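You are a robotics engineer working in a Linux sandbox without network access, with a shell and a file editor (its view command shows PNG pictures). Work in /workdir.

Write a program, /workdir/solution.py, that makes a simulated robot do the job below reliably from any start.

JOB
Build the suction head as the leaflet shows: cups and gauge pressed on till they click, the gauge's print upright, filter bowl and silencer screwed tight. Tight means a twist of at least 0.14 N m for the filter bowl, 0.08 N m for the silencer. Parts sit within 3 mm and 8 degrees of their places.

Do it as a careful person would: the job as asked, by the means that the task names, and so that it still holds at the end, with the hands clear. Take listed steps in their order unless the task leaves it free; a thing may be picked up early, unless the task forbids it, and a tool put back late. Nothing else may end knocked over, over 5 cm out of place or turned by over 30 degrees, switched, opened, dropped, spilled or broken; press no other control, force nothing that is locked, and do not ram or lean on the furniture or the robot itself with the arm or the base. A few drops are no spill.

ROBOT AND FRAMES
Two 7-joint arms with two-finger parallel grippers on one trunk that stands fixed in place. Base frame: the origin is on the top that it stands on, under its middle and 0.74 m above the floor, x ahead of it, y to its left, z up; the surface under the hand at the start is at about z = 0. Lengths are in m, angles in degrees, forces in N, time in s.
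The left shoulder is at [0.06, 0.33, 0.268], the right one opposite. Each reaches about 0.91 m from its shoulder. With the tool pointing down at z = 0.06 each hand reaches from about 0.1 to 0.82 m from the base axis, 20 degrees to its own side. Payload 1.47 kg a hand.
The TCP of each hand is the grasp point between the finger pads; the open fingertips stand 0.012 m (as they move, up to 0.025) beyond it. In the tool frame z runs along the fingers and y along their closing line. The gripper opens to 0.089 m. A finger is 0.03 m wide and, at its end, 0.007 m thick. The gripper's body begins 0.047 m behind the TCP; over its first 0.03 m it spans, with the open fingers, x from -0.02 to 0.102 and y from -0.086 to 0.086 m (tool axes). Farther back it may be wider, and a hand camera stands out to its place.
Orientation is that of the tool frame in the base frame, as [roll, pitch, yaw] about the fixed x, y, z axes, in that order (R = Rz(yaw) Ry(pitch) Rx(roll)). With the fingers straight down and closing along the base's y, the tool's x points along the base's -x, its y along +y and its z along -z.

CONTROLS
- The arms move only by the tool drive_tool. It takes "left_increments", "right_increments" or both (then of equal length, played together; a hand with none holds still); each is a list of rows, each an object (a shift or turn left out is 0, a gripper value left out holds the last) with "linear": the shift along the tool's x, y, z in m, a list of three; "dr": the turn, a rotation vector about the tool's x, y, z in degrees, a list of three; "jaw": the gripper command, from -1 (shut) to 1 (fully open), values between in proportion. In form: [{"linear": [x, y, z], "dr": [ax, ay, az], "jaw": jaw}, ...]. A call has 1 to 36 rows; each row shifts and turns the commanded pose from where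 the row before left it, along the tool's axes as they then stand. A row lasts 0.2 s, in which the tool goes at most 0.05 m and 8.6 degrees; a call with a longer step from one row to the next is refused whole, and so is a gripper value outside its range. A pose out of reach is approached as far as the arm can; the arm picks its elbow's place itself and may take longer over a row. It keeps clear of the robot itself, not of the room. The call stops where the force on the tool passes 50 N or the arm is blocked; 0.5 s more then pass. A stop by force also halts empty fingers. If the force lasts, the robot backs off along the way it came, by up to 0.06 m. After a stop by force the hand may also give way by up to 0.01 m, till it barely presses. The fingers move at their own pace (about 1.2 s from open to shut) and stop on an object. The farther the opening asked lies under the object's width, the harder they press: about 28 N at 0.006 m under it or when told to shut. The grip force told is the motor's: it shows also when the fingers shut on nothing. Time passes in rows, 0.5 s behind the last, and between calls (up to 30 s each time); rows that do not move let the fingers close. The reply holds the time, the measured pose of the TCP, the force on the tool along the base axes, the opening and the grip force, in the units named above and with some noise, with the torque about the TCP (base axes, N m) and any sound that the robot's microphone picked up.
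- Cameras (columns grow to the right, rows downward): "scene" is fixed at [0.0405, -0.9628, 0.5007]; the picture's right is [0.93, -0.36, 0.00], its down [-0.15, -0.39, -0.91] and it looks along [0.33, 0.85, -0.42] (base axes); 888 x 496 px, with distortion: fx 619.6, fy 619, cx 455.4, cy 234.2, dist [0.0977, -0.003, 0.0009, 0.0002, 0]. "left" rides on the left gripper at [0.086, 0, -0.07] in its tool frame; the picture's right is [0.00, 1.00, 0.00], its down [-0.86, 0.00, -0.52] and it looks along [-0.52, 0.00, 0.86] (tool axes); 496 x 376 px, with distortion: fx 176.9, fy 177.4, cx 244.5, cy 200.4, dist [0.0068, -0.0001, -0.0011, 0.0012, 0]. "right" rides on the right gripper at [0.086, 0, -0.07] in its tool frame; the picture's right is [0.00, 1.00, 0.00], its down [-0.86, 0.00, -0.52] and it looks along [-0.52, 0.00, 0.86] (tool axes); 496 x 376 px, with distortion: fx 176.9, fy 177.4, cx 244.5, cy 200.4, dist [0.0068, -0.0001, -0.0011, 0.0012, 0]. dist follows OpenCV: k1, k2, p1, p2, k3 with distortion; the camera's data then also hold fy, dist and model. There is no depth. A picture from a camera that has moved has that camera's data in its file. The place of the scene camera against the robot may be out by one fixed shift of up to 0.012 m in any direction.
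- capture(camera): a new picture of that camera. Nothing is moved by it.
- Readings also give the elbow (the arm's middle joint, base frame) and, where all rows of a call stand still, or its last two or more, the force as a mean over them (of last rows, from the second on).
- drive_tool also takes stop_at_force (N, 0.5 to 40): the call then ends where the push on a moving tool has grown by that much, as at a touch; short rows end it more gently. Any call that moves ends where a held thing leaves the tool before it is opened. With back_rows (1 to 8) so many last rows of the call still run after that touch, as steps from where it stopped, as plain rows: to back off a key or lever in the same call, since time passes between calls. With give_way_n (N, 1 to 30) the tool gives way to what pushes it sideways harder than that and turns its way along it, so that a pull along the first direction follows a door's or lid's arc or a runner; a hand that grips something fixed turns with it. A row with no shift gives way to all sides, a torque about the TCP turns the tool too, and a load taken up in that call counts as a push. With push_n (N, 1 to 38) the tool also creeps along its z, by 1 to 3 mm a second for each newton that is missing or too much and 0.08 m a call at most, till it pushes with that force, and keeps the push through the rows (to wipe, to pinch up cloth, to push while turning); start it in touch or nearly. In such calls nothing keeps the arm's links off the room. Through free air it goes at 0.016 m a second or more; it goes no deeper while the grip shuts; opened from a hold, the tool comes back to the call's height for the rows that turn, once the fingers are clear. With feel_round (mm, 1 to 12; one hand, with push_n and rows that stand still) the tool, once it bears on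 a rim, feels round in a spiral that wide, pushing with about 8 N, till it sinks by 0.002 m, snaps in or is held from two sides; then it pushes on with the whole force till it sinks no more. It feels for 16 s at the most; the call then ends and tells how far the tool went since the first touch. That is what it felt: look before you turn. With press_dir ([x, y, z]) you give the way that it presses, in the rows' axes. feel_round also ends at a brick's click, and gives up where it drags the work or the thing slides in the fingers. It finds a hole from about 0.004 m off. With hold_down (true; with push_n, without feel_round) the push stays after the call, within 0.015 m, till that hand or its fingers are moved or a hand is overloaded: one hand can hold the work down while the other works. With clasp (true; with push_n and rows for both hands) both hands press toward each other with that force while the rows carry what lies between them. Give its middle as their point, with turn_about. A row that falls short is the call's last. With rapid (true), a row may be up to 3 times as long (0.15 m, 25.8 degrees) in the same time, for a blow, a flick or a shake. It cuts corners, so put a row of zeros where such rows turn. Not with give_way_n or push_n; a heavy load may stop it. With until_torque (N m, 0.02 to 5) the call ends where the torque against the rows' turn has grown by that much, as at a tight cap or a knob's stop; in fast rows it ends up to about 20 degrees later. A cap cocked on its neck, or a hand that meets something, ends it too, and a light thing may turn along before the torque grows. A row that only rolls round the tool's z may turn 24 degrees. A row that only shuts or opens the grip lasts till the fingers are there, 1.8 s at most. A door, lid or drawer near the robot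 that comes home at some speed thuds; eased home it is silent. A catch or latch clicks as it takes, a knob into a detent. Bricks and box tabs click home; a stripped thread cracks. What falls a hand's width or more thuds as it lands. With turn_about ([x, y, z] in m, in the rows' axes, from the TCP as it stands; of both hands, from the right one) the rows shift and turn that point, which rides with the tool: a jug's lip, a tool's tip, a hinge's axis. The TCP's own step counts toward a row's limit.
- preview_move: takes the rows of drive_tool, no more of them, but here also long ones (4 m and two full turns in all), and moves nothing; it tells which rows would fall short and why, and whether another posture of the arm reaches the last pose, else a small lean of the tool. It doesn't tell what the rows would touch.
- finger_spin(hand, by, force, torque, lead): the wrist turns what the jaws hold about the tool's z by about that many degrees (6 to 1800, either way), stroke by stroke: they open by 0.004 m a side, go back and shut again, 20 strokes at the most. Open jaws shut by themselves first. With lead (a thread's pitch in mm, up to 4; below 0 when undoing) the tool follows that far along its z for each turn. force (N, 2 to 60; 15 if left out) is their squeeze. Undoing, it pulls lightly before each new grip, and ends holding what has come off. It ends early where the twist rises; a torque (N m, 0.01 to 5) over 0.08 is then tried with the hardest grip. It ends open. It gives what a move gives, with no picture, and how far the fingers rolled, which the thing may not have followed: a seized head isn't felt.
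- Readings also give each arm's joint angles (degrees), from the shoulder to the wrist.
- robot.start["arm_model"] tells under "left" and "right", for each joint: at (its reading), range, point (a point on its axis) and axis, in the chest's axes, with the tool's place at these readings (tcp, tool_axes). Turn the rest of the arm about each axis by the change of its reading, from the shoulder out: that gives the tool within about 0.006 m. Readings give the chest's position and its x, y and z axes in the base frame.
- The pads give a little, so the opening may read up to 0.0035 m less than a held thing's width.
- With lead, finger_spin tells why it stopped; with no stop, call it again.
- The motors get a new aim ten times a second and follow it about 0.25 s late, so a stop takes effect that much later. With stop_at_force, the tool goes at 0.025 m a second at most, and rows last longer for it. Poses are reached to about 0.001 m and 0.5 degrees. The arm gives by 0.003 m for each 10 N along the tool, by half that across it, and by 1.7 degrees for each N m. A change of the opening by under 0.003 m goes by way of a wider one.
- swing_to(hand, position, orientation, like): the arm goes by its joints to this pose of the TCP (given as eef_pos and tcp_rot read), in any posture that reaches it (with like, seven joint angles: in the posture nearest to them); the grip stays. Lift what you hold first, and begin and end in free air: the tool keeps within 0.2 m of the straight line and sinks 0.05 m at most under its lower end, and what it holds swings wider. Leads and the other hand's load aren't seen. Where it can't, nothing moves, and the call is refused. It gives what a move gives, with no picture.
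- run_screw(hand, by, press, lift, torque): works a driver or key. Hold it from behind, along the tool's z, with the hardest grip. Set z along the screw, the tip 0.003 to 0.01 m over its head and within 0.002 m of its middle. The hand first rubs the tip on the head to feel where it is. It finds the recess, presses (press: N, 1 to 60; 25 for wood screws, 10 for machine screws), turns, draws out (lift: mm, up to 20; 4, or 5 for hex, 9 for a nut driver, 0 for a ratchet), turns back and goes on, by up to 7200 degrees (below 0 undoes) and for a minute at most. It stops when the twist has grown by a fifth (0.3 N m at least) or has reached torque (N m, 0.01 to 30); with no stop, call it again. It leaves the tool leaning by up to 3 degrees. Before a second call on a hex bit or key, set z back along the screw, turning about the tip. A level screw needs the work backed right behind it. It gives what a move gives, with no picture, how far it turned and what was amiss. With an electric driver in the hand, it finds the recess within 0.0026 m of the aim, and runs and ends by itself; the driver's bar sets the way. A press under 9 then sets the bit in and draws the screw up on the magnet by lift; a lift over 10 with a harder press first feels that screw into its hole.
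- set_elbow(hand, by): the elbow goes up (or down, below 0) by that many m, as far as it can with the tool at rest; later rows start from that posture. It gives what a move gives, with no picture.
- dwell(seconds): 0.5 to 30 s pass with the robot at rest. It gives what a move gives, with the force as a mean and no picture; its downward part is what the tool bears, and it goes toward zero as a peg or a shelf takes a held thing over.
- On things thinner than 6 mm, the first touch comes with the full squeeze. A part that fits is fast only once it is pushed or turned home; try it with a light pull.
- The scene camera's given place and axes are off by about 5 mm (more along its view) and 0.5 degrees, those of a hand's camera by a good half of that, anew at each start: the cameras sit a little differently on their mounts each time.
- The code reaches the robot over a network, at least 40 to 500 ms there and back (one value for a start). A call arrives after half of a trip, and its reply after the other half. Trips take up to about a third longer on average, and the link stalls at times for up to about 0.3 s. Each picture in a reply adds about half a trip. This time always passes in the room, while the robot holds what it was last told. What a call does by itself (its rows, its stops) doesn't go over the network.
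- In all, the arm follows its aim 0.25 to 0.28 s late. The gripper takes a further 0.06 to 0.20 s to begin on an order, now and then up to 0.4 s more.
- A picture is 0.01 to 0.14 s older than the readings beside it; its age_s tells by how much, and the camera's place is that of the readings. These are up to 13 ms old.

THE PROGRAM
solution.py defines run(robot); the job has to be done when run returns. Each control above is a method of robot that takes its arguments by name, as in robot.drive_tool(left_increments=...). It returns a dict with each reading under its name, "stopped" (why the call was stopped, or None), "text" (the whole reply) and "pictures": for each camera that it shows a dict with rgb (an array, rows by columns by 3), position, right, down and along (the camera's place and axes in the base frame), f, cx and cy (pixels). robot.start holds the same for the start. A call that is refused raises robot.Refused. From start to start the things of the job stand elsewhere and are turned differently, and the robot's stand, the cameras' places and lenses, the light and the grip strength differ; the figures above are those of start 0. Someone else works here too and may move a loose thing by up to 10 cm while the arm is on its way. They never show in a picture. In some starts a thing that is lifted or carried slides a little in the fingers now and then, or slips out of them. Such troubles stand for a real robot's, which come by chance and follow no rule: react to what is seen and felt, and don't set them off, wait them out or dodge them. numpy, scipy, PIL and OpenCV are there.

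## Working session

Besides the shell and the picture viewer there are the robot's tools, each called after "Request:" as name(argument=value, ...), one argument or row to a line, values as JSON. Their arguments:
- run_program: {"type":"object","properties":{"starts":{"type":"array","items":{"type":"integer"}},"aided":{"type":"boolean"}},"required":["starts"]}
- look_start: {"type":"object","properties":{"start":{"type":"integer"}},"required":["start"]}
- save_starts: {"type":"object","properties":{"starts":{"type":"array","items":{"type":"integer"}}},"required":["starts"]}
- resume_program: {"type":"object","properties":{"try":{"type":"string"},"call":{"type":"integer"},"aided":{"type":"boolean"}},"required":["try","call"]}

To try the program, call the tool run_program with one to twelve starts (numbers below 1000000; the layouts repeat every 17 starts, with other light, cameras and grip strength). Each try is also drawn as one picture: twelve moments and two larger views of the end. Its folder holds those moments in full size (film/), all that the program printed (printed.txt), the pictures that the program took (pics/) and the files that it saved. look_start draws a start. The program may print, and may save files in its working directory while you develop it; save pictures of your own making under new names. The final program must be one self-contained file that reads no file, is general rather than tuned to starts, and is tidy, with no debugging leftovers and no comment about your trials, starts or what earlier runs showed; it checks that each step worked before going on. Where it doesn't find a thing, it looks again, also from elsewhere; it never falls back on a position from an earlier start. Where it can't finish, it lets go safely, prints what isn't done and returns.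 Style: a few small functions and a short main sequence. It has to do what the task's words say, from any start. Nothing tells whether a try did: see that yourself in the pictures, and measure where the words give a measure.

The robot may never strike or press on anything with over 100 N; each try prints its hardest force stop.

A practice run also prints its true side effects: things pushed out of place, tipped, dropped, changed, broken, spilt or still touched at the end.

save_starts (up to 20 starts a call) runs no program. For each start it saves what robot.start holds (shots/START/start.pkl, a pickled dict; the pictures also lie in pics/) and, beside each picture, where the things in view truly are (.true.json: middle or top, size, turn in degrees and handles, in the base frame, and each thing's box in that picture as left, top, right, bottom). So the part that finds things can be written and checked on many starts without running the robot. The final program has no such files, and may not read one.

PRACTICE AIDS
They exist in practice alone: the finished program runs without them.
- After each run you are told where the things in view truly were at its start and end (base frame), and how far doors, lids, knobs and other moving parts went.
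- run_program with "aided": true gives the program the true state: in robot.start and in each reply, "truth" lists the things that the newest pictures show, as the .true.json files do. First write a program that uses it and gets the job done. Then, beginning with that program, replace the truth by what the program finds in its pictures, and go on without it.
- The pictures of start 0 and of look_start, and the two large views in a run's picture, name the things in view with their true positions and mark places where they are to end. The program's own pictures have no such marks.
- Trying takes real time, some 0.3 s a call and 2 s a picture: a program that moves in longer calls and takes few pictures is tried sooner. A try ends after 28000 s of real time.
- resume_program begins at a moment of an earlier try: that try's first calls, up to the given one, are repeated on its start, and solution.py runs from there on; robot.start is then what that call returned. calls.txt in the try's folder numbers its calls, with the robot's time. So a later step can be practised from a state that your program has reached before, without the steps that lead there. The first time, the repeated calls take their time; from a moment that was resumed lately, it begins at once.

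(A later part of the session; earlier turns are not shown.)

View /workdir/view/h0.png

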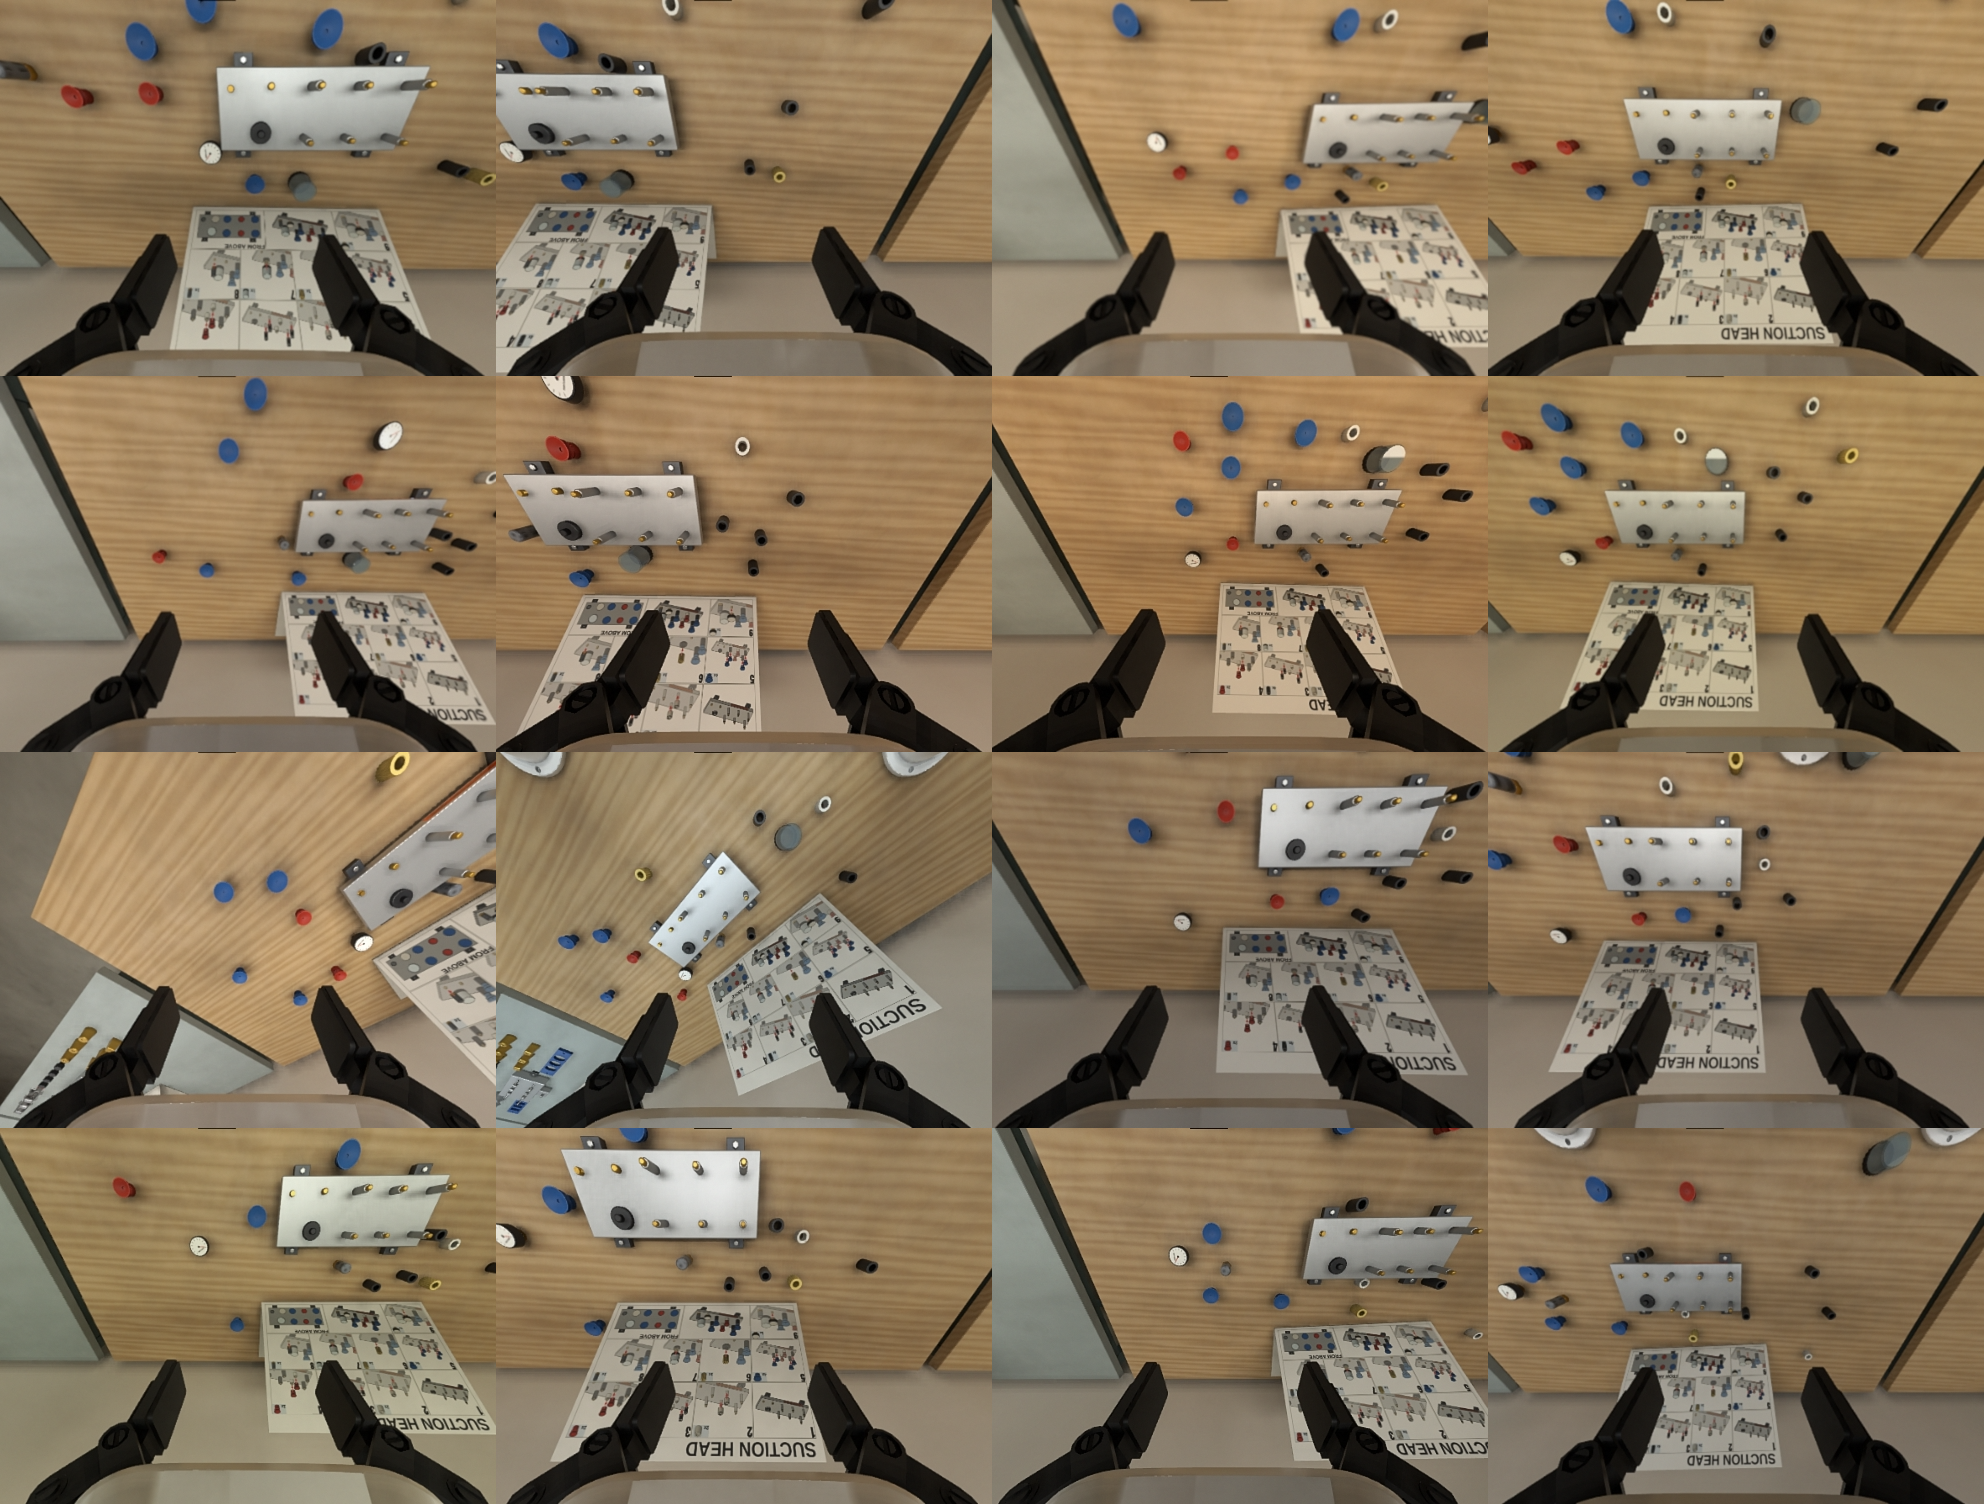

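```bash
cd /workdir; cat > dev/base.py <<'E'
import numpy as np, cv2, pickle, time
from scipy.spatial.transform import Rotation as Rot

def rpy(r): return Rot.from_euler('xyz', r, degrees=True).as_matrix()
def down(yaw=0., lean=0.):
    return Rot.from_euler('z', yaw, degrees=True).as_matrix() @ Rot.from_euler('y', -lean, degrees=True).as_matrix() @ np.diag([-1.,1,-1])
class Rig:
    def __init__(s, robot):
        s.robot=robot; s.last=robot.start; s.log=[]
    def call(s, name, **kw):
        r=getattr(s.robot,name)(**kw)
        if 'left_eef_pos' in r: s.last=r
        return r
    def pose(s,h): return np.array(s.last[h+'_eef_pos'],float), rpy(s.last[h+'_tcp_rot'])
    def rows(s,p0,R0,p,R,step=.04,turn=8.):
        rv=Rot.from_matrix(R0.T@R).as_rotvec()
        n=max(1,int(np.ceil(max(np.linalg.norm(p-p0)/step,np.degrees(np.linalg.norm(rv))/turn))))
        out=[]
        for k in range(n):
            Rk=R0@Rot.from_rotvec(rv*k/n).as_matrix()
            out.append({'linear':(Rk.T@(p-p0)/n).tolist(),'dr':np.degrees(rv/n).tolist()})
        return out
    def move(s,h,p,R,jaw=None,step=.04,**kw):
        p0,R0=s.pose(h)
        rows=s.rows(p0,R0,np.array(p,float),R,step)
        if jaw is not None: rows[0]['jaw']=jaw
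        for k in range(0,len(rows),36):
            r=s.call('drive_tool',**{h+'_increments':rows[k:k+36]},**kw)
        q,Q=s.pose(h)
        print(h,'t',r['clock'],'err mm',((q-p)*1000).round(1),'deg',np.degrees(Rot.from_matrix(Q@R.T).as_rotvec()).round(2),'F',r[h+'_contact_force'],'w',r[h+'_width'],'stop',r['stopped'],list(r['pictures']))
        return r
    def snap(s,h,tag=''):
        r=s.call('capture',camera=h)
        s.log.append((tag,h,r))
        return r
    def save(s): pickle.dump(s.log,open('log.pkl','wb'))
E
cat > dev/ex1.py <<'E'
def run(robot):
    g=Rig(robot)
    t=time.time()
    r=g.move('left',[.35,.35,.3],down())
    print(r['text']); print(r.keys())
    r=g.snap('left'); print(r['text']); print(r.keys())
    R=down(0,24)
    cam=np.array([.086,0,-.07])
    n=np.array([-.82,0,.574]); up=np.array([.574,0,.82]); foot=np.array([.57,-.02,0.0])
    for v in (.07,.16,.25):
        for y in (-.14,0,.14):
            c=foot+up*v+np.array([0,y,0])+n*.185
            g.move('right',c-R@cam,R); g.snap('right','leaf')
    print(r.get('truth'))
    g.move('right',[.4,-.1,.22],down()); g.snap('right')
    for y in (-.12,-.02,.08):
        g.move('right',[.42,y,.12],down()); g.snap('right')
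    g.move('right',[.434,-.238,.12],down());
    g.move('right',[.46,-.238,.08],down()); g.snap('right','gauge')
    g.move('right',[.434,-.238,.12],down());
    g.move('right',[.318,-.513,.12],down());
    g.move('right',[.318,-.513,.06],down());g.snap('right','sil')
    g.move('right',[.318,-.513,.15],down());
    g.save(); print(time.time()-t)
E
cat dev/base.py dev/ex1.py > solution.py
```

```text
(no output)
```

Request:
run_program(
  starts=[0],
  aided=true,
)

```text
start 0: the program ran to its end; ended at 40 s after 36 calls; force stops 0; side effects: none; picture: runs/003_start0/film.png
truly, at the start (base frame, m): long spacer sleeve middle [0.234, 0.383, 0.019], turned 68.0 degrees; long spacer sleeve middle [0.466, 0.215, 0.019], turned -138.0 degrees; short spacer sleeve middle [0.184, 0.297, 0.012], turned 101.0 degrees; short spacer sleeve middle [0.235, 0.101, 0.012], turned 17.0 degrees; long spacer sleeve middle [0.358, 0.281, 0.019], turned -35.0 degrees; long spacer sleeve middle [0.299, -0.002, 0.019], turned 129.0 degrees; filter element middle [0.483, 0.276, 0.017], turned 138.0 degrees; large suction cup middle [0.287, -0.316, 0.015], turned -86.0 degrees; large suction cup middle [0.496, -0.157, 0.015], turned -52.0 degrees; large suction cup middle [0.274, -0.071, 0.015], turned -24.0 degrees; large suction cup middle [0.249, -0.232, 0.015], turned -40.0 degrees; small suction cup middle [0.345, -0.322, 0.015], turned 99.0 degrees; small suction cup middle [0.35, -0.439, 0.015], turned 74.0 degrees; filter bowl middle [0.5, -0.065, 0.026], turned -110.0 degrees; silencer middle [0.318, -0.513, 0.023], turned -50.0 degrees; vacuum gauge middle [0.434, -0.238, 0.015], turned -1.0 degrees
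truly, at the end (base frame, m): long spacer sleeve middle [0.234, 0.383, 0.019], turned 68.0 degrees; long spacer sleeve middle [0.466, 0.215, 0.019], turned -138.0 degrees; short spacer sleeve middle [0.184, 0.297, 0.012], turned 101.0 degrees; short spacer sleeve middle [0.235, 0.101, 0.012], turned 17.0 degrees; long spacer sleeve middle [0.358, 0.281, 0.019], turned -35.0 degrees; long spacer sleeve middle [0.299, -0.002, 0.019], turned 129.0 degrees; filter element middle [0.483, 0.276, 0.017], turned 138.0 degrees; large suction cup middle [0.287, -0.316, 0.015], turned -86.0 degrees; large suction cup middle [0.496, -0.157, 0.015], turned -52.0 degrees; large suction cup middle [0.274, -0.071, 0.015], turned -24.0 degrees; large suction cup middle [0.249, -0.232, 0.015], turned -40.0 degrees; small suction cup middle [0.345, -0.322, 0.015], turned 99.0 degrees; small suction cup middle [0.35, -0.439, 0.015], turned 74.0 degrees; filter bowl middle [0.5, -0.065, 0.026], turned -110.0 degrees; silencer middle [0.318, -0.513, 0.023], turned -50.0 degrees; vacuum gauge middle [0.434, -0.238, 0.015], turned -1.0 degrees
: 129.0, 'tilt': 0, 'foot_top_z': [0.0, 0.037]}, {'name': 'filter element', 'centre': [0.483, 0.276, 0.017], 'size': [0.022, 0.022, 0.033], 'yaw': 138.0, 'tilt': 0, 'foot_top_z': [0.0, 0.033]}, {'name': 'large suction cup', 'centre': [0.287, -0.316, 0.015], 'size': [0.037, 0.037, 0.03], 'yaw': -86.0, 'tilt': 0, 'foot_top_z': [0.0, 0.03]}, {'name': 'large suction cup', 'centre': [0.496, -0.157, 0.015], 'size': [0.037, 0.037, 0.03], 'yaw': -52.0, 'tilt': 0, 'foot_top_z': [0.0, 0.03]}, {'name': 'large suction cup', 'centre': [0.274, -0.071, 0.015], 'size': [0.037, 0.037, 0.03], 'yaw': -24.0, 'tilt': 0, 'foot_top_z': [0.0, 0.03]}, {'name': 'large suction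 cup', 'centre': [0.249, -0.232, 0.015], 'size': [0.037, 0.037, 0.03], 'yaw': -40.0, 'tilt': 0, 'foot_top_z': [0.0, 0.03]}, {'name': 'small suction cup', 'centre': [0.345, -0.322, 0.015], 'size': [0.029, 0.029, 0.03], 'yaw': 99.0, 'tilt': 0, 'foot_top_z': [0.0, 0.03]}, {'name': 'small suction cup', 'centre': [0.35, -0.439, 0.015], 'size': [0.029, 0.029, 0.03], 'yaw': 74.0, 'tilt': 0, 'foot_top_z': [0.0, 0.03]}, {'name': 'filter bowl', 'centre': [0.5, -0.065, 0.026], 'size': [0.042, 0.042, 0.052], 'yaw': -110.0, 'tilt': 0, 'foot_top_z': [0.0, 0.053]}, {'name': 'silencer', 'centre': [0.318, -0.513, 0.023], 'size': [0.022, 0.022, 0.046], 'yaw': -50.0, 'tilt': 0, 'foot_top_z': [0.0, 0.046]}, {'name': 'vacuum gauge', 'centre': [0.434, -0.238, 0.015], 'size': [0.039, 0.039, 0.03], 'yaw': -1.0, 'tilt': 0, 'foot_top_z': [0.0, 0.03]}]
right t 24.7 err mm [ 0.4 -0.9 -0.1] deg [-0.  -0.   0.4] F [0.0, 0.4, -0.1] w 0.0886 stop None []
right t 26.3 err mm [-2.  -1.1 -0.4] deg [ 0.1  0.2 -0. ] F [-0.4, 0.6, 0.5] w 0.0886 stop None []
right t 28.1 err mm [0.6 0.6 0.3] deg [-0.  -0.4 -0.1] F [0.1, -1.0, -0.5] w 0.0886 stop None []
right t 29.8 err mm [-0.5 -1.  -0.7] deg [-0.2  0.2  0.1] F [0.1, -1.2, 0.1] w 0.0886 stop None []
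right t 32.5 err mm [ 0.4 -0.9  1.2] deg [0.4 0.  0.2] F [-0.2, 0.0, -0.2] w 0.0886 stop None []
right t 33.6 err mm [ 1.3  0.2 -1.2] deg [-0.1  0.1 -0.3] F [0.5, 0.4, -0.4] w 0.0886 stop None []
right t 35.1 err mm [-0.4  1.4  0.4] deg [-0.  -0.1 -0.2] F [0.3, 0.3, -0.3] w 0.0886 stop None []
right t 37.4 err mm [ 2.4 -0.7 -0.5] deg [ 0.1 -0.3  0. ] F [0.3, 0.2, 0.2] w 0.0886 stop None []
right t 38.5 err mm [-0.2 -1.2 -0.2] deg [-0.   0.2  0.5] F [0.4, 1.1, -0.6] w 0.0886 stop None []
right t 40.3 err mm [-1.3 -1.   1.2] deg [-0.1  0.  -0. ] F [0.2, -0.3, -0.4] w 0.0886 stop None []
70.89639639854431
```

```bash
cd /workdir; ls -R runs/003_start0 | head -80; cut -c1-400 runs/003_start0/printed.txt; cat runs/003_start0/calls.txt | cut -c1-200 | head; python3 -c "
import pickle,cv2,numpy as np
L=pickle.load(open('runs/003_start0/log.pkl','rb'))
ims=[r['pictures'][h]['rgb'][::-1,::-1,::-1] for t,h,r in L if t=='leaf']
cv2.imwrite('view/a.png',np.vstack([np.hstack(ims[k:k+3][::-1]) for k in (6,3,0)]))
"
```

```text
runs/003_start0:
calls.txt
film
film.png
log.pkl
pics
printed.txt
solution.py

runs/003_start0/film:
00_0s.png
01_6s.png
02_6s.png
03_12s.png
04_18s.png
05_25s.png
06_25s.png
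07_30s.png
08_35s.png
09_40s.png
10_40s.png
11_40s.png

runs/003_start0/pics:
000_left.json
000_left.png
000_right.json
000_right.png
000_scene.json
000_scene.png
002_left.json
002_left.png
004_right.json
004_right.png
007_right.json
007_right.png
009_right.json
009_right.png
011_right.json
011_right.png
014_right.json
014_right.png
016_right.json
016_right.png
019_right.json
019_right.png
021_right.json
021_right.png
023_right.json
023_right.png
026_right.json
026_right.png
028_right.json
028_right.png
030_right.json
030_right.png
033_right.json
033_right.png
036_right.json
036_right.png
041_right.json
041_right.png
left t 1.8 err mm [-0.8  1.8  1.2] deg [-0.1 -0.1  0.1] F [-0.2, 1.2, 0.8] w 0.0888 stop None []
clock: 1.8
left_eef_pos: [0.3492, 0.3518, 0.3012]
left_tcp_rot: [-179.9, 0.1, -179.9]
left_contact_force: [-0.2, 1.2, 0.8]
left_ft_torque: [-0.02, 0.0, -0.01]
left_width: 0.0888
left_grip_force: 0.0
left_joint angles: [29.1, -42.1, -23.9, 137.2, -15.8, 82.6, -167.0]
left_elbow: [-0.0699, 0.4264, 0.5173]
right_eef_pos: [0.4276, -0.1767, 0.2727]
right_tcp_rot: [180.0, 0.0, -179.9]
right_contact_force: [1.3, 0.5, 0.5]
right_ft_torque: [-0.01, 0.0, 0.03]
right_width: 0.0886
right_grip_force: 0.1
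right_joint angles: [82.1, -25.9, -50.6, 124.5, -20.6, 73.7, -139.5]
right_elbow: [0.0869, -0.4375, 0.5463]
left joints allow a turn about the tool's z of: [80.0, -360.0]
chest position: [0.0002, -0.0001, 0.2681]
chest axes: [[1.0, 0.0001, 0.0], [-0.0001, 1.0, 0.0], [0.0, 0.0, 1.0]]
dict_keys(['stopped', 'text', 'clock', 'left_eef_pos', 'left_tcp_rot', 'left_contact_force', 'left_ft_torque', 'left_width', 'left_grip_force', 'left_joint angles', 'left_elbow', 'right_eef_pos', 'right_tcp_rot', 'right_contact_force', 'right_ft_torque', 'right_width', 'right_grip_force', 'right_joint angles', 'right_elbow', "left joints allow a turn about the tool's z of", 'chest position', 'ches
taken
dict_keys(['stopped', 'text', 'taken', 'truth', 'pictures'])
right t 3.8 err mm [ 2.3 -3.   1.3] deg [-0.09  0.2  -0.04] F [-0.3, 0.1, -0.4] w 0.0886 stop None []
right t 5.6 err mm [-2.3  2.3 -0.2] deg [-0.09 -0.1  -0.14] F [-0.3, 0.7, -0.3] w 0.0886 stop None []
right t 7.4 err mm [ 0.2 -1.8  0.2] deg [-0.18 -0.1  -0.28] F [0.5, 0.0, -0.6] w 0.0886 stop None []
right t 10.2 err mm [ 1.4  1.2 -3.4] deg [ 0.46 -0.2   0.3 ] F [-0.5, 1.3, -1.1] w 0.0886 stop None []
right t 12.0 err mm [ 0.2 -0.3  0.4] deg [-0.27  0.1   0.08] F [-0.3, -1.1, -0.1] w 0.0886 stop None []
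right t 14.0 err mm [-1.8  0.2  0.2] deg [ 0.18 -0.   -0.02] F [-0.6, -0.2, -0.3] w 0.0886 stop None []
right t 17.4 err mm [2.1 2.3 1.2] deg [ 0.18 -0.   -0.02] F [0.1, -0.3, -0.2] w 0.0886 stop None []
right t 19.2 err mm [-0.6 -0.1 -2. ] deg [-0.37  0.1  -0.26] F [1.0, -0.4, -0.1] w 0.0886 stop None []
right t 21.1 err mm [ 1.6 -0.8  1.8] deg [ 0.18 -0.   -0.12] F [0.5, 0.0, 0.2] w 0.0886 stop None []
[{'name': 'long spacer sleeve', 'centre': [0.234, 0.383, 0.019], 'size': [0.02, 0.02, 0.037], 'yaw': 68.0, 'tilt': 0, 'foot_top_z': [0.0, 0.037]}, {'name': 'long spacer sleeve', 'centre': [0.466, 0.215, 0.019], 'size': [0.02, 0.02, 0.037], 'yaw': -138.0, 'tilt': 0, 'foot_top_z': [0.0, 0.037]}, {'name': 'short spacer sleeve', 'centre': [0.184, 0.297, 0.012], 'size': [0.02, 0.02, 0.023], 'yaw': 101.
right t 24.7 err mm [ 0.4 -0.9 -0.1] deg [-0.  -0.   0.4] F [0.0, 0.4, -0.1] w 0.0886 stop None []
right t 26.3 err mm [-2.  -1.1 -0.4] deg [ 0.1  0.2 -0. ] F [-0.4, 0.6, 0.5] w 0.0886 stop None []
right t 28.1 err mm [0.6 0.6 0.3] deg [-0.  -0.4 -0.1] F [0.1, -1.0, -0.5] w 0.0886 stop None []
right t 29.8 err mm [-0.5 -1.  -0.7] deg [-0.2  0.2  0.1] F [0.1, -1.2, 0.1] w 0.0886 stop None []
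right t 32.5 err mm [ 0.4 -0.9  1.2] deg [0.4 0.  0.2] F [-0.2, 0.0, -0.2] w 0.0886 stop None []
right t 33.6 err mm [ 1.3  0.2 -1.2] deg [-0.1  0.1 -0.3] F [0.5, 0.4, -0.4] w 0.0886 stop None []
right t 35.1 err mm [-0.4  1.4  0.4] deg [-0.  -0.1 -0.2] F [0.3, 0.3, -0.3] w 0.0886 stop None []
right t 37.4 err mm [ 2.4 -0.7 -0.5] deg [ 0.1 -0.3  0. ] F [0.3, 0.2, 0.2] w 0.0886 stop None []
right t 38.5 err mm [-0.2 -1.2 -0.2] deg [-0.   0.2  0.5] F [0.4, 1.1, -0.6] w 0.0886 stop None []
right t 40.3 err mm [-1.3 -1.   1.2] deg [-0.1  0.  -0. ] F [0.2, -0.3, -0.4] w 0.0886 stop None []
70.89639639854431
1 1.8 s drive_tool
2 2.0 s capture
3 3.8 s drive_tool
4 4.0 s capture
5 5.6 s drive_tool
6 5.8 s capture
7 7.4 s drive_tool
8 7.6 s capture
9 10.2 s drive_tool
10 10.4 s capture
```

View /workdir/view/a.png

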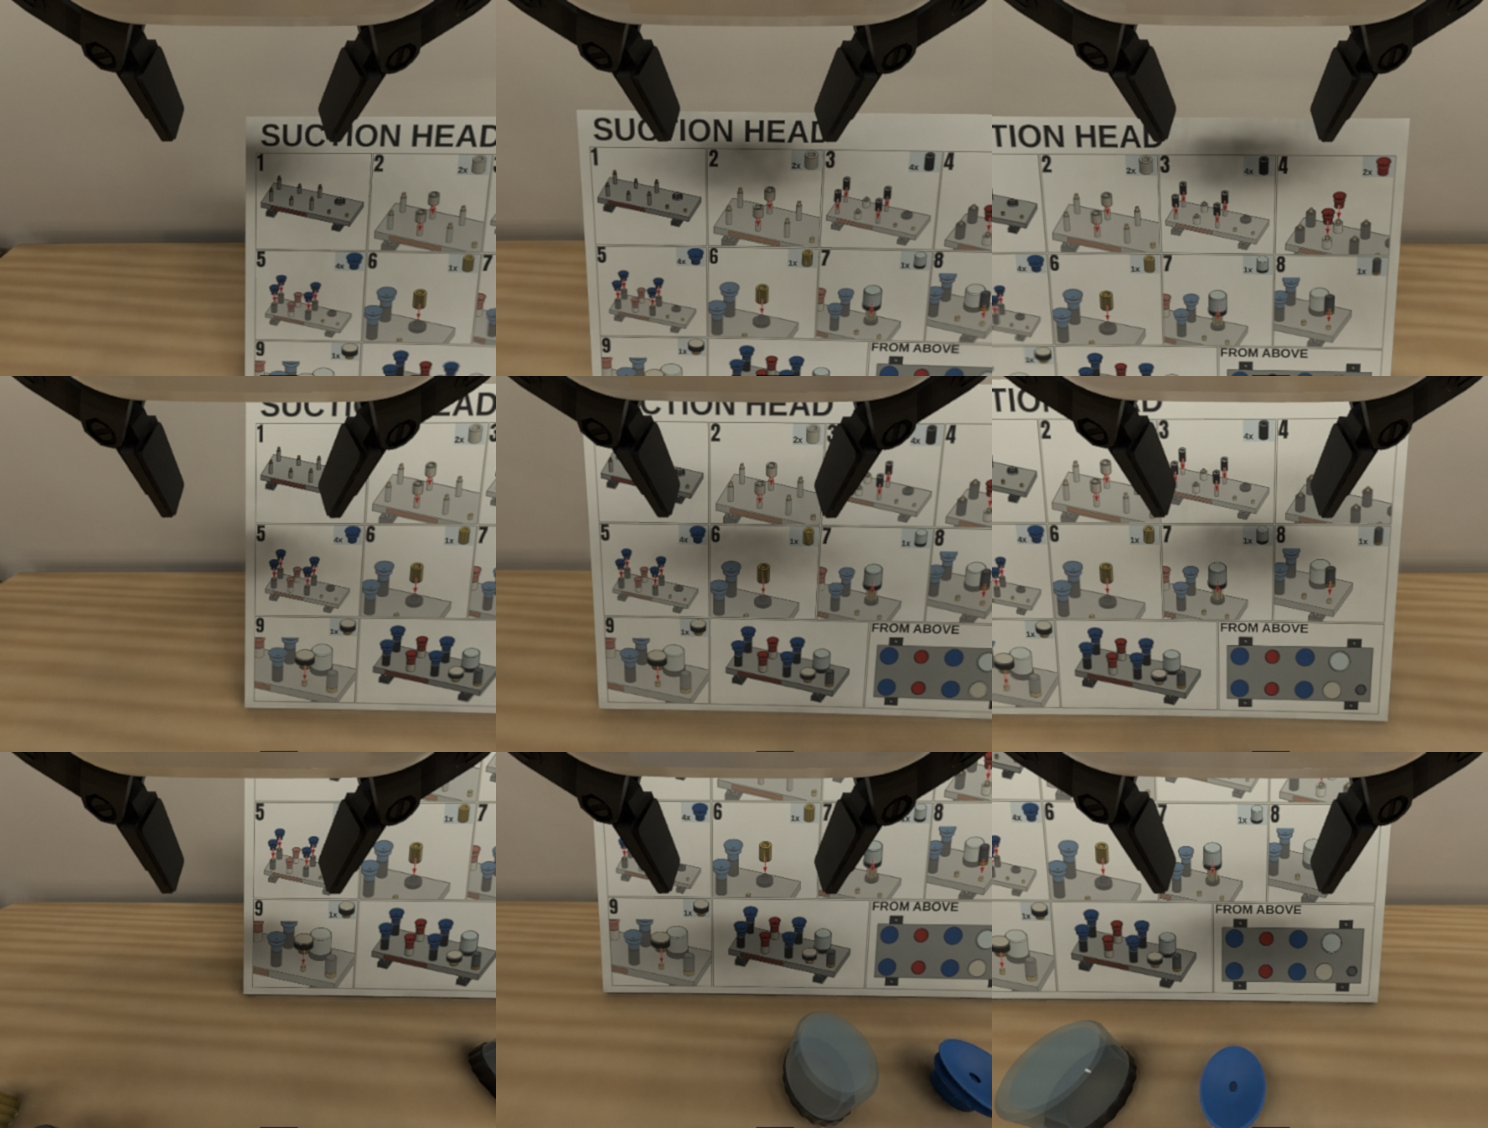

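```bash
cd /workdir; python3 -c "
import pickle,cv2,numpy as np
L=pickle.load(open('runs/003_start0/log.pkl','rb'))
ims=[cv2.resize(r['pictures'][h]['rgb'][::-1,::-1,::-1],None,fx=1.4,fy=1.4,interpolation=cv2.INTER_CUBIC) for t,h,r in L[-6:]]
cv2.imwrite('view/a.png',np.vstack([np.hstack(ims[k:k+3]) for k in (0,3)]))
im=L[2][2]['pictures']['right']['rgb'][::-1,::-1,::-1]
cv2.imwrite('view/b.png',cv2.resize(im[140:260,90:496],None,fx=4.5,fy=4.5,interpolation=cv2.INTER_CUBIC))
print(L[-1][2]['pictures']['right'].keys(), L[-1][2]['text'], L[-1][2]['taken'])
"
```

```text
dict_keys(['position', 'right', 'down', 'along', 'f', 'cx', 'cy', 'fy', 'dist', 'model', 'age_s', 'rgb']) taken 
```

View /workdir/view/a.png

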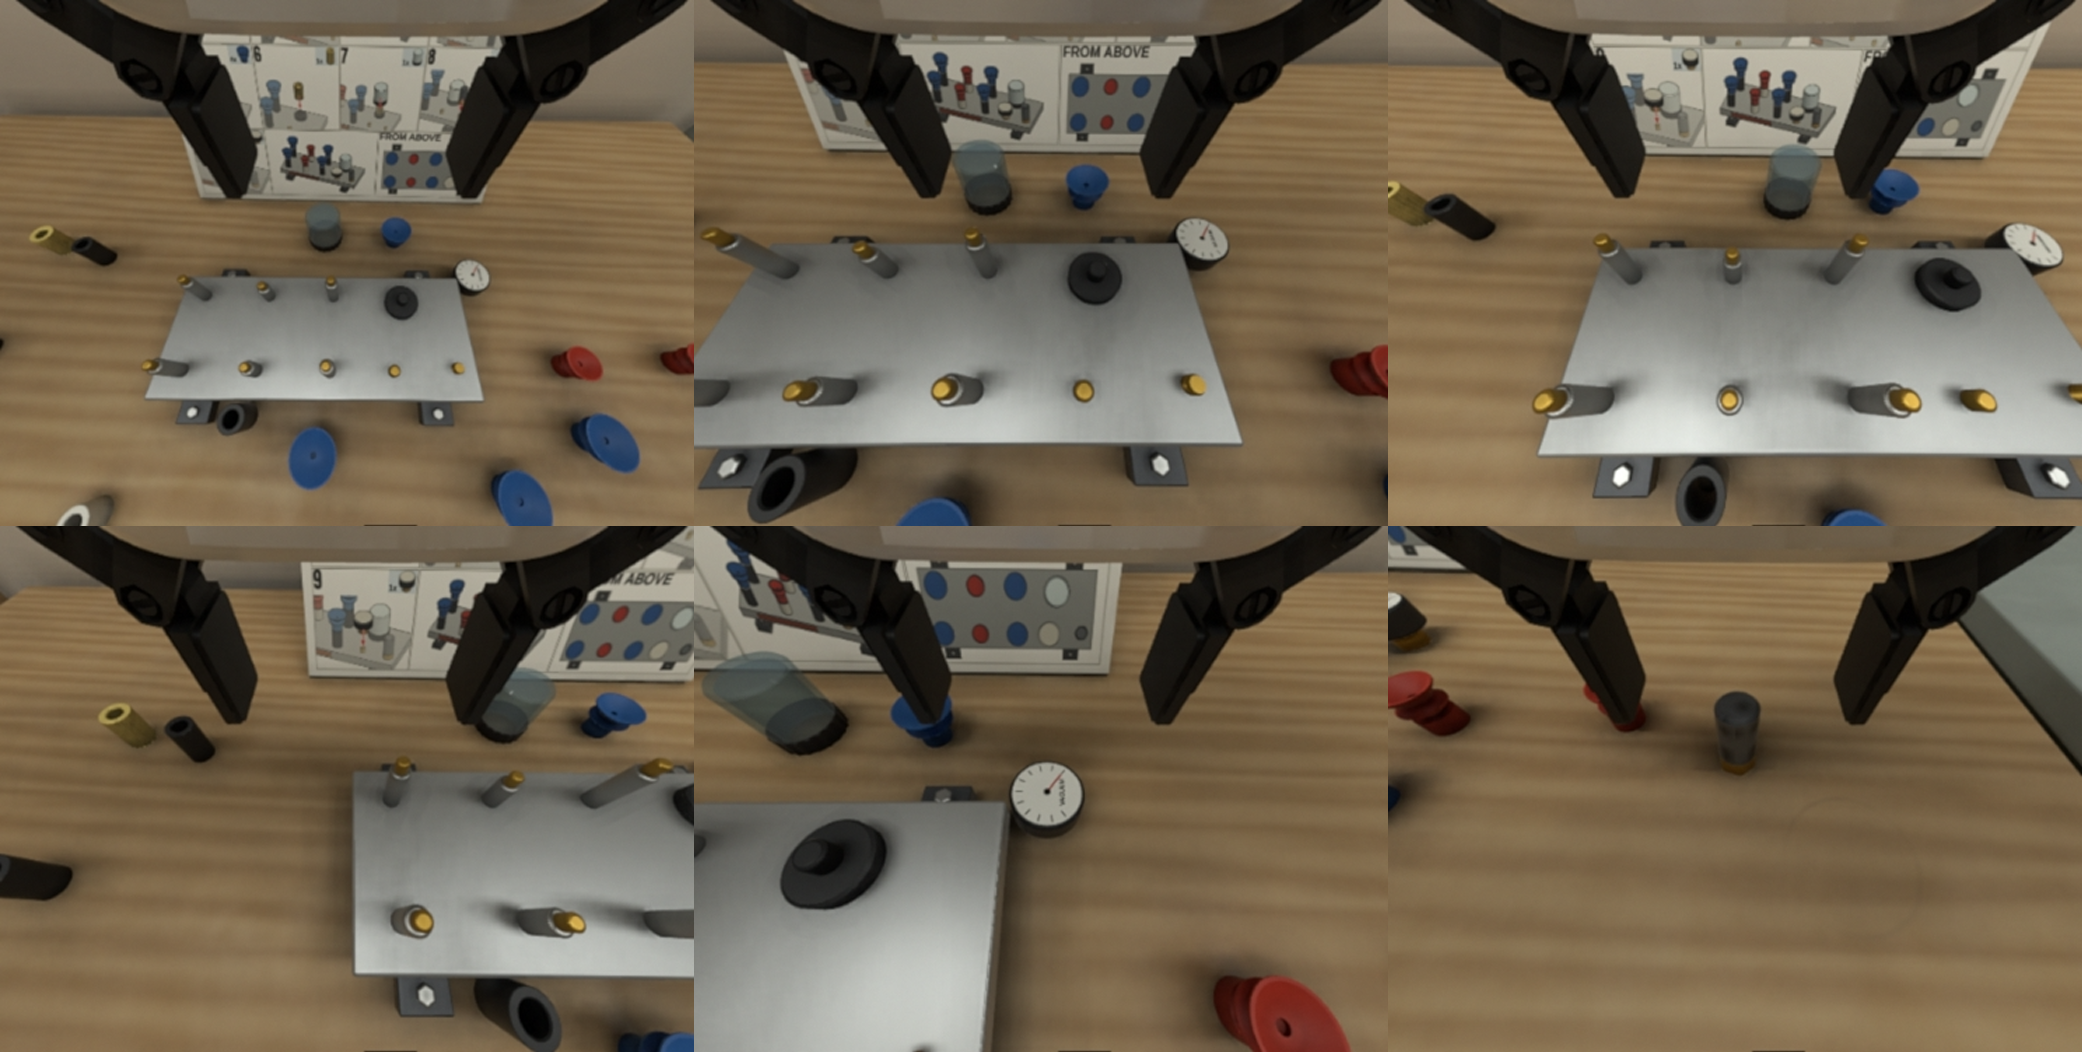

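View /workdir/view/b.png

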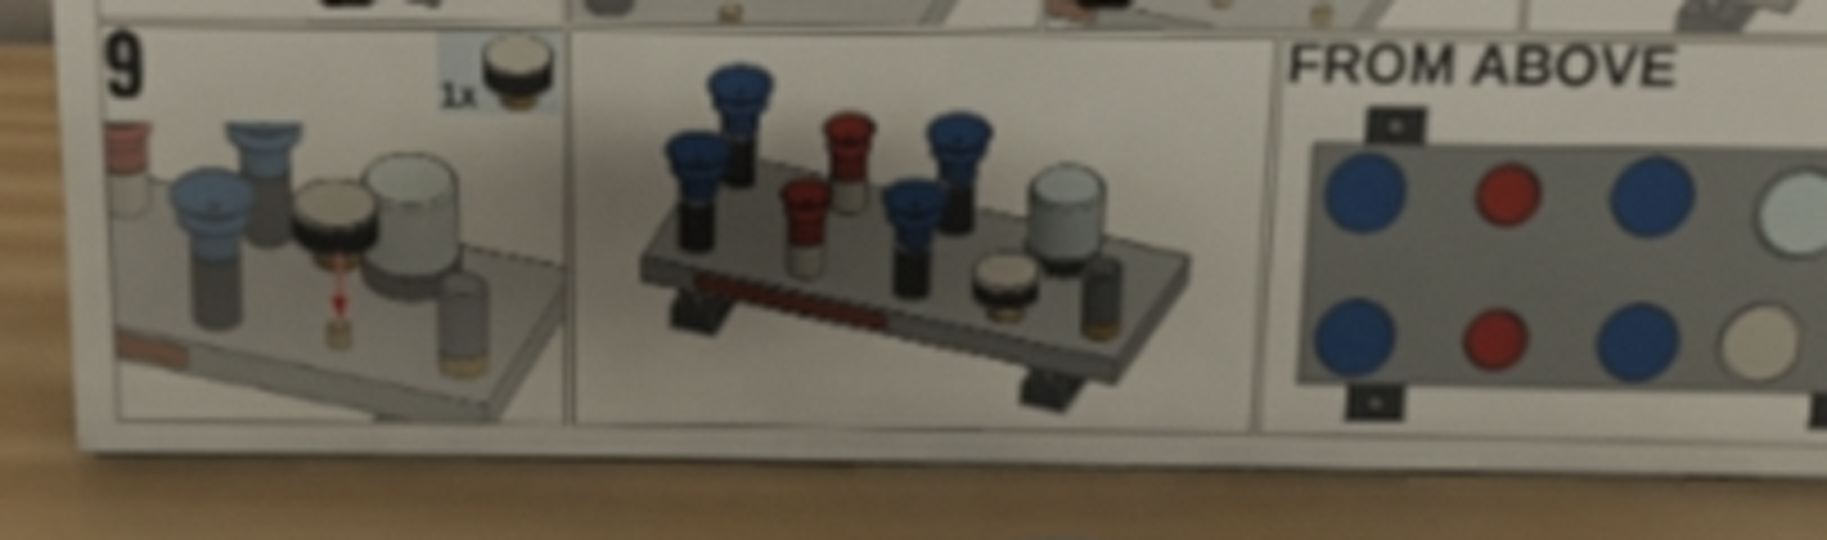

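```bash
cd /workdir; cat > dev/base.py <<'E'
import numpy as np, cv2, pickle, time
from scipy.spatial.transform import Rotation as Rot

def rpy(r): return Rot.from_euler('xyz', r, degrees=True).as_matrix()
def down(yaw=0., lean=0.):
    return Rot.from_euler('z', yaw, degrees=True).as_matrix() @ Rot.from_euler('y', -lean, degrees=True).as_matrix() @ np.diag([-1.,1,-1])
class Rig:
    def __init__(s, robot):
        s.robot=robot; s.last=robot.start; s.log=[]; s.calls=[]
        s.cmd={h:s.pose(h) for h in ('left','right')}
    def call(s, name, **kw):
        r=getattr(s.robot,name)(**kw)
        if 'left_eef_pos' in r: s.last=r
        s.calls.append((name,kw,{k:v for k,v in r.items() if k!='pictures'}))
        return r
    def pose(s,h): return np.array(s.last[h+'_eef_pos'],float), rpy(s.last[h+'_tcp_rot'])
    def rows(s,p0,R0,p,R,step=.04,turn=8.):
        rv=Rot.from_matrix(R0.T@R).as_rotvec()
        n=max(1,int(np.ceil(max(np.linalg.norm(p-p0)/step,np.degrees(np.linalg.norm(rv))/turn))))
        out=[]
        for k in range(n):
            Rk=R0@Rot.from_rotvec(rv*k/n).as_matrix()
            out.append({'linear':(Rk.T@(p-p0)/n).tolist(),'dr':np.degrees(rv/n).tolist()})
        return out
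    def move(s,h,p,R,jaw=None,step=.04,track=False,**kw):
        p=np.array(p,float)
        p0,R0=s.cmd[h] if track else s.pose(h)
        rows=s.rows(p0,R0,p,R,step)
        if jaw is not None: rows[0]['jaw']=jaw
        for k in range(0,len(rows),36):
            r=s.call('drive_tool',**{h+'_increments':rows[k:k+36]},**kw)
        s.cmd[h]=(p,R)
        s.show(h,p,R)
        return r
    def show(s,h,p,R):
        q,Q=s.pose(h); r=s.last
        print(h,'t',r['clock'],'at',q,'err mm',((q-p)*1000).round(1),'deg',np.degrees(Rot.from_matrix(Q@R.T).as_rotvec()).round(2),'F',r[h+'_contact_force'],'T',r[h+'_ft_torque'],'w',r[h+'_width'],r[h+'_grip_force'],'stop',r['stopped'],extra(r))
    def snap(s,h,tag=''):
        r=s.call('capture',camera=h)
        s.log.append((tag,h,r,s.last))
        return r
    def save(s): pickle.dump(s.log,open('log.pkl','wb')); pickle.dump(s.calls,open('calls.pkl','wb'))
def extra(r):
    return [l for l in r['text'].split('\n') if not l.startswith(('left_','right_','chest','clock')) and 'joints allow' not in l]
E
cat > dev/ex2.py <<'E'
def run(robot):
    g=Rig(robot)
    g.move('left',[.3,.45,.3],down())
    h='right'
    p=np.array([.4,-.1,.2]); R=down()
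    g.move(h,p,R)
    print('zero rows')
    for k in range(4): g.call('drive_tool',right_increments=[{}]); g.show(h,p,R)
    print('dwell')
    for k in range(2): g.call('dwell',seconds=1); g.show(h,p,R)
    print('small x')
    for k in range(6): g.call('drive_tool',right_increments=[{'linear':[-.0003,0,0]}]); g.show(h,p,R)
    print('small -x')
    for k in range(6): g.call('drive_tool',right_increments=[{'linear':[.0003,0,0]}]); g.show(h,p,R)
    print('corrections')
    for k in range(4): g.move(h,p,R)
    print('back and forth')
    for k in range(6): g.call('drive_tool',right_increments=[{'linear':[0,.04*(-1)**k,0]}]); g.show(h,p,R)
    print('up and down')
    for k in range(6): g.call('drive_tool',right_increments=[{'linear':[0,0,.02*(-1)**k]}]); g.show(h,p,R)
    cam=np.array([.086,0,-.07])
    for yaw,lean,y,dist in [(0,0,-.04,.2),(0,-20,-.04,.2),(0,-10,-.12,.17),(0,-10,.04,.17),(0,15,-.04,.2),(45,0,-.04,.2),(90,0,-.1,.19),(90,0,.04,.19),(90,15,-.04,.22),(-45,0,-.04,.2),(-90,0,.02,.19),(-90,0,-.12,.19),(-90,15,-.04,.22),(-130,-10,-.04,.2)]:
        R=down(yaw,lean)
        c=np.array([.385,y,.04])-R@np.array([-.25,0,.968])*dist
        g.move(h,c-R@cam,R); g.snap(h,'plate'); g.call('dwell',seconds=.5); g.show(h,c-R@cam,R)
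    g.move(h,[.35,-.3,.25],down())
    for tgt,R in [([.35,-.439,.06],down()),([.05,-.085,.06],down()),([.105,-.42,.06],down()),([.04,-.21,.05],down())]:
        p0,R0=g.pose(h)
        r=g.call('preview_move',right_increments=[{'linear':(R0.T@(np.array(tgt)-p0)).tolist()}]); print(tgt,{k:v for k,v in r.items() if k!='truth'})
    g.save()
E
cat dev/base.py dev/ex2.py > solution.py
```

```text
(no output)
```

Request:
run_program(
  starts=[0],
)

```text
start 0: the program ran to its end; ended at 88 s after 83 calls; force stops 0; side effects: none; picture: runs/004_start0/film.png
truly, at the start (base frame, m): long spacer sleeve middle [0.234, 0.383, 0.019], turned 68.0 degrees; long spacer sleeve middle [0.466, 0.215, 0.019], turned -138.0 degrees; short spacer sleeve middle [0.184, 0.297, 0.012], turned 101.0 degrees; short spacer sleeve middle [0.235, 0.101, 0.012], turned 17.0 degrees; long spacer sleeve middle [0.358, 0.281, 0.019], turned -35.0 degrees; long spacer sleeve middle [0.299, -0.002, 0.019], turned 129.0 degrees; filter element middle [0.483, 0.276, 0.017], turned 138.0 degrees; large suction cup middle [0.287, -0.316, 0.015], turned -86.0 degrees; large suction cup middle [0.496, -0.157, 0.015], turned -52.0 degrees; large suction cup middle [0.274, -0.071, 0.015], turned -24.0 degrees; large suction cup middle [0.249, -0.232, 0.015], turned -40.0 degrees; small suction cup middle [0.345, -0.322, 0.015], turned 99.0 degrees; small suction cup middle [0.35, -0.439, 0.015], turned 74.0 degrees; filter bowl middle [0.5, -0.065, 0.026], turned -110.0 degrees; silencer middle [0.318, -0.513, 0.023], turned -50.0 degrees; vacuum gauge middle [0.434, -0.238, 0.015], turned -1.0 degrees
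truly, at the end (base frame, m): long spacer sleeve middle [0.234, 0.383, 0.019], turned 68.0 degrees; long spacer sleeve middle [0.466, 0.215, 0.019], turned -138.0 degrees; short spacer sleeve middle [0.235, 0.101, 0.012], turned 17.0 degrees; long spacer sleeve middle [0.358, 0.281, 0.019], turned -35.0 degrees; long spacer sleeve middle [0.299, -0.002, 0.019], turned 129.0 degrees; filter element middle [0.483, 0.276, 0.017], turned 138.0 degrees; large suction cup middle [0.287, -0.316, 0.015], turned -86.0 degrees; large suction cup middle [0.496, -0.157, 0.015], turned -52.0 degrees; large suction cup middle [0.274, -0.071, 0.015], turned -24.0 degrees; large suction cup middle [0.249, -0.232, 0.015], turned -40.0 degrees; small suction cup middle [0.345, -0.322, 0.015], turned 99.0 degrees; small suction cup middle [0.35, -0.439, 0.015], turned 74.0 degrees; filter bowl middle [0.5, -0.065, 0.026], turned -110.0 degrees; silencer middle [0.318, -0.513, 0.023], turned -50.0 degrees; vacuum gauge middle [0.434, -0.238, 0.015], turned -1.0 degrees; leaflet middle [0.661, -0.084, 0.133], turned -91.0 degrees
 deg [-0.1 -0.1  0.2] F [0.0, -0.4, -0.7] T [-0.04, 0.01, 0.02] w 0.0886 0.0 stop None []
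right t 76.3 at [ 0.3844 -0.1592  0.1521] err mm [-0.6 -0.7 -1.8] deg [-0.2 -0.1  0.2] F [0.2, -0.6, -0.3] T [-0.02, 0.01, 0.01] w 0.0886 0.0 stop None []
right t 77.8 at [ 0.3843 -0.0322  0.1886] err mm [-0.7  0.7  2.5] deg [ 0.  -0.  -0.3] F [0.5, 0.2, 0.6] T [0.0, 0.06, 0.0] w 0.0886 0.1 stop None []
right t 79.3 at [ 0.3839 -0.0325  0.1886] err mm [-1.1  0.4  2.5] deg [ 0.2  -0.1  -0.17] F [0.3, -0.5, -0.6] T [0.0, 0.01, -0.05] w 0.0886 0.1 stop None []
right t 81.2 at [ 0.3517 -0.0843  0.1555] err mm [ 3.3 -0.7  0. ] deg [ 0.08 -0.06  0.2 ] F [-0.4, -0.1, 0.1] T [0.02, -0.01, 0.01] w 0.0886 0.1 stop None []
right t 82.8 at [ 0.3521 -0.0845  0.1553] err mm [ 3.7 -0.9 -0.2] deg [0.  0.  0.3] F [0.2, 0.0, -0.3] T [0.0, 0.03, 0.03] w 0.0886 0.1 stop None []
right t 87.0 at [ 0.3484 -0.2989  0.2505] err mm [-1.6  1.1  0.5] deg [ 0.1 -0.  -0.2] F [-0.7, 0.3, 0.5] T [-0.01, -0.01, -0.01] w 0.0886 0.1 stop None []
[0.35, -0.439, 0.06] {'stopped': None, 'text': 'every row is in reach', 'every row is in reach': '', 'pictures': {}}
[0.05, -0.085, 0.06] {'stopped': None, 'text': "right hand would fall short: row 1 (row 1: the arm would meet the robot's body; short by 0.004 m and 0.0 degrees; no clear posture reaches the last pose from here; it does with the tool turned by [0.0, 15.0, 0.0] degrees about the base axes)", 'right hand would fall short': "row 1 (row 1: the arm would meet the robot's body; short by 0.004 m and 0.0 degrees; no clear posture reaches the last pose from here; it does with the tool turned by [0.0, 15.0, 0.0] degrees about the base axes)", 'pictures': {}}
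[0.105, -0.42, 0.06] {'stopped': None, 'text': "right hand would fall short: row 1 (row 1: the arm would meet the robot's body; short by 0.182 m and 0.0 degrees; no clear posture reaches the last pose from here)", 'right hand would fall short': "row 1 (row 1: the arm would meet the robot's body; short by 0.182 m and 0.0 degrees; no clear posture reaches the last pose from here)", 'pictures': {}}
[0.04, -0.21, 0.05] {'stopped': None, 'text': 'right hand would fall short: row 1 (row 1: joint 2, 4 at its end (1 is at the shoulder); short by 0.13 m and 0.0 degrees; no clear posture reaches the last pose from here)', 'right hand would fall short': 'row 1 (row 1: joint 2, 4 at its end (1 is at the shoulder); short by 0.13 m and 0.0 degrees; no clear posture reaches the last pose from here)', 'pictures': {}}
```

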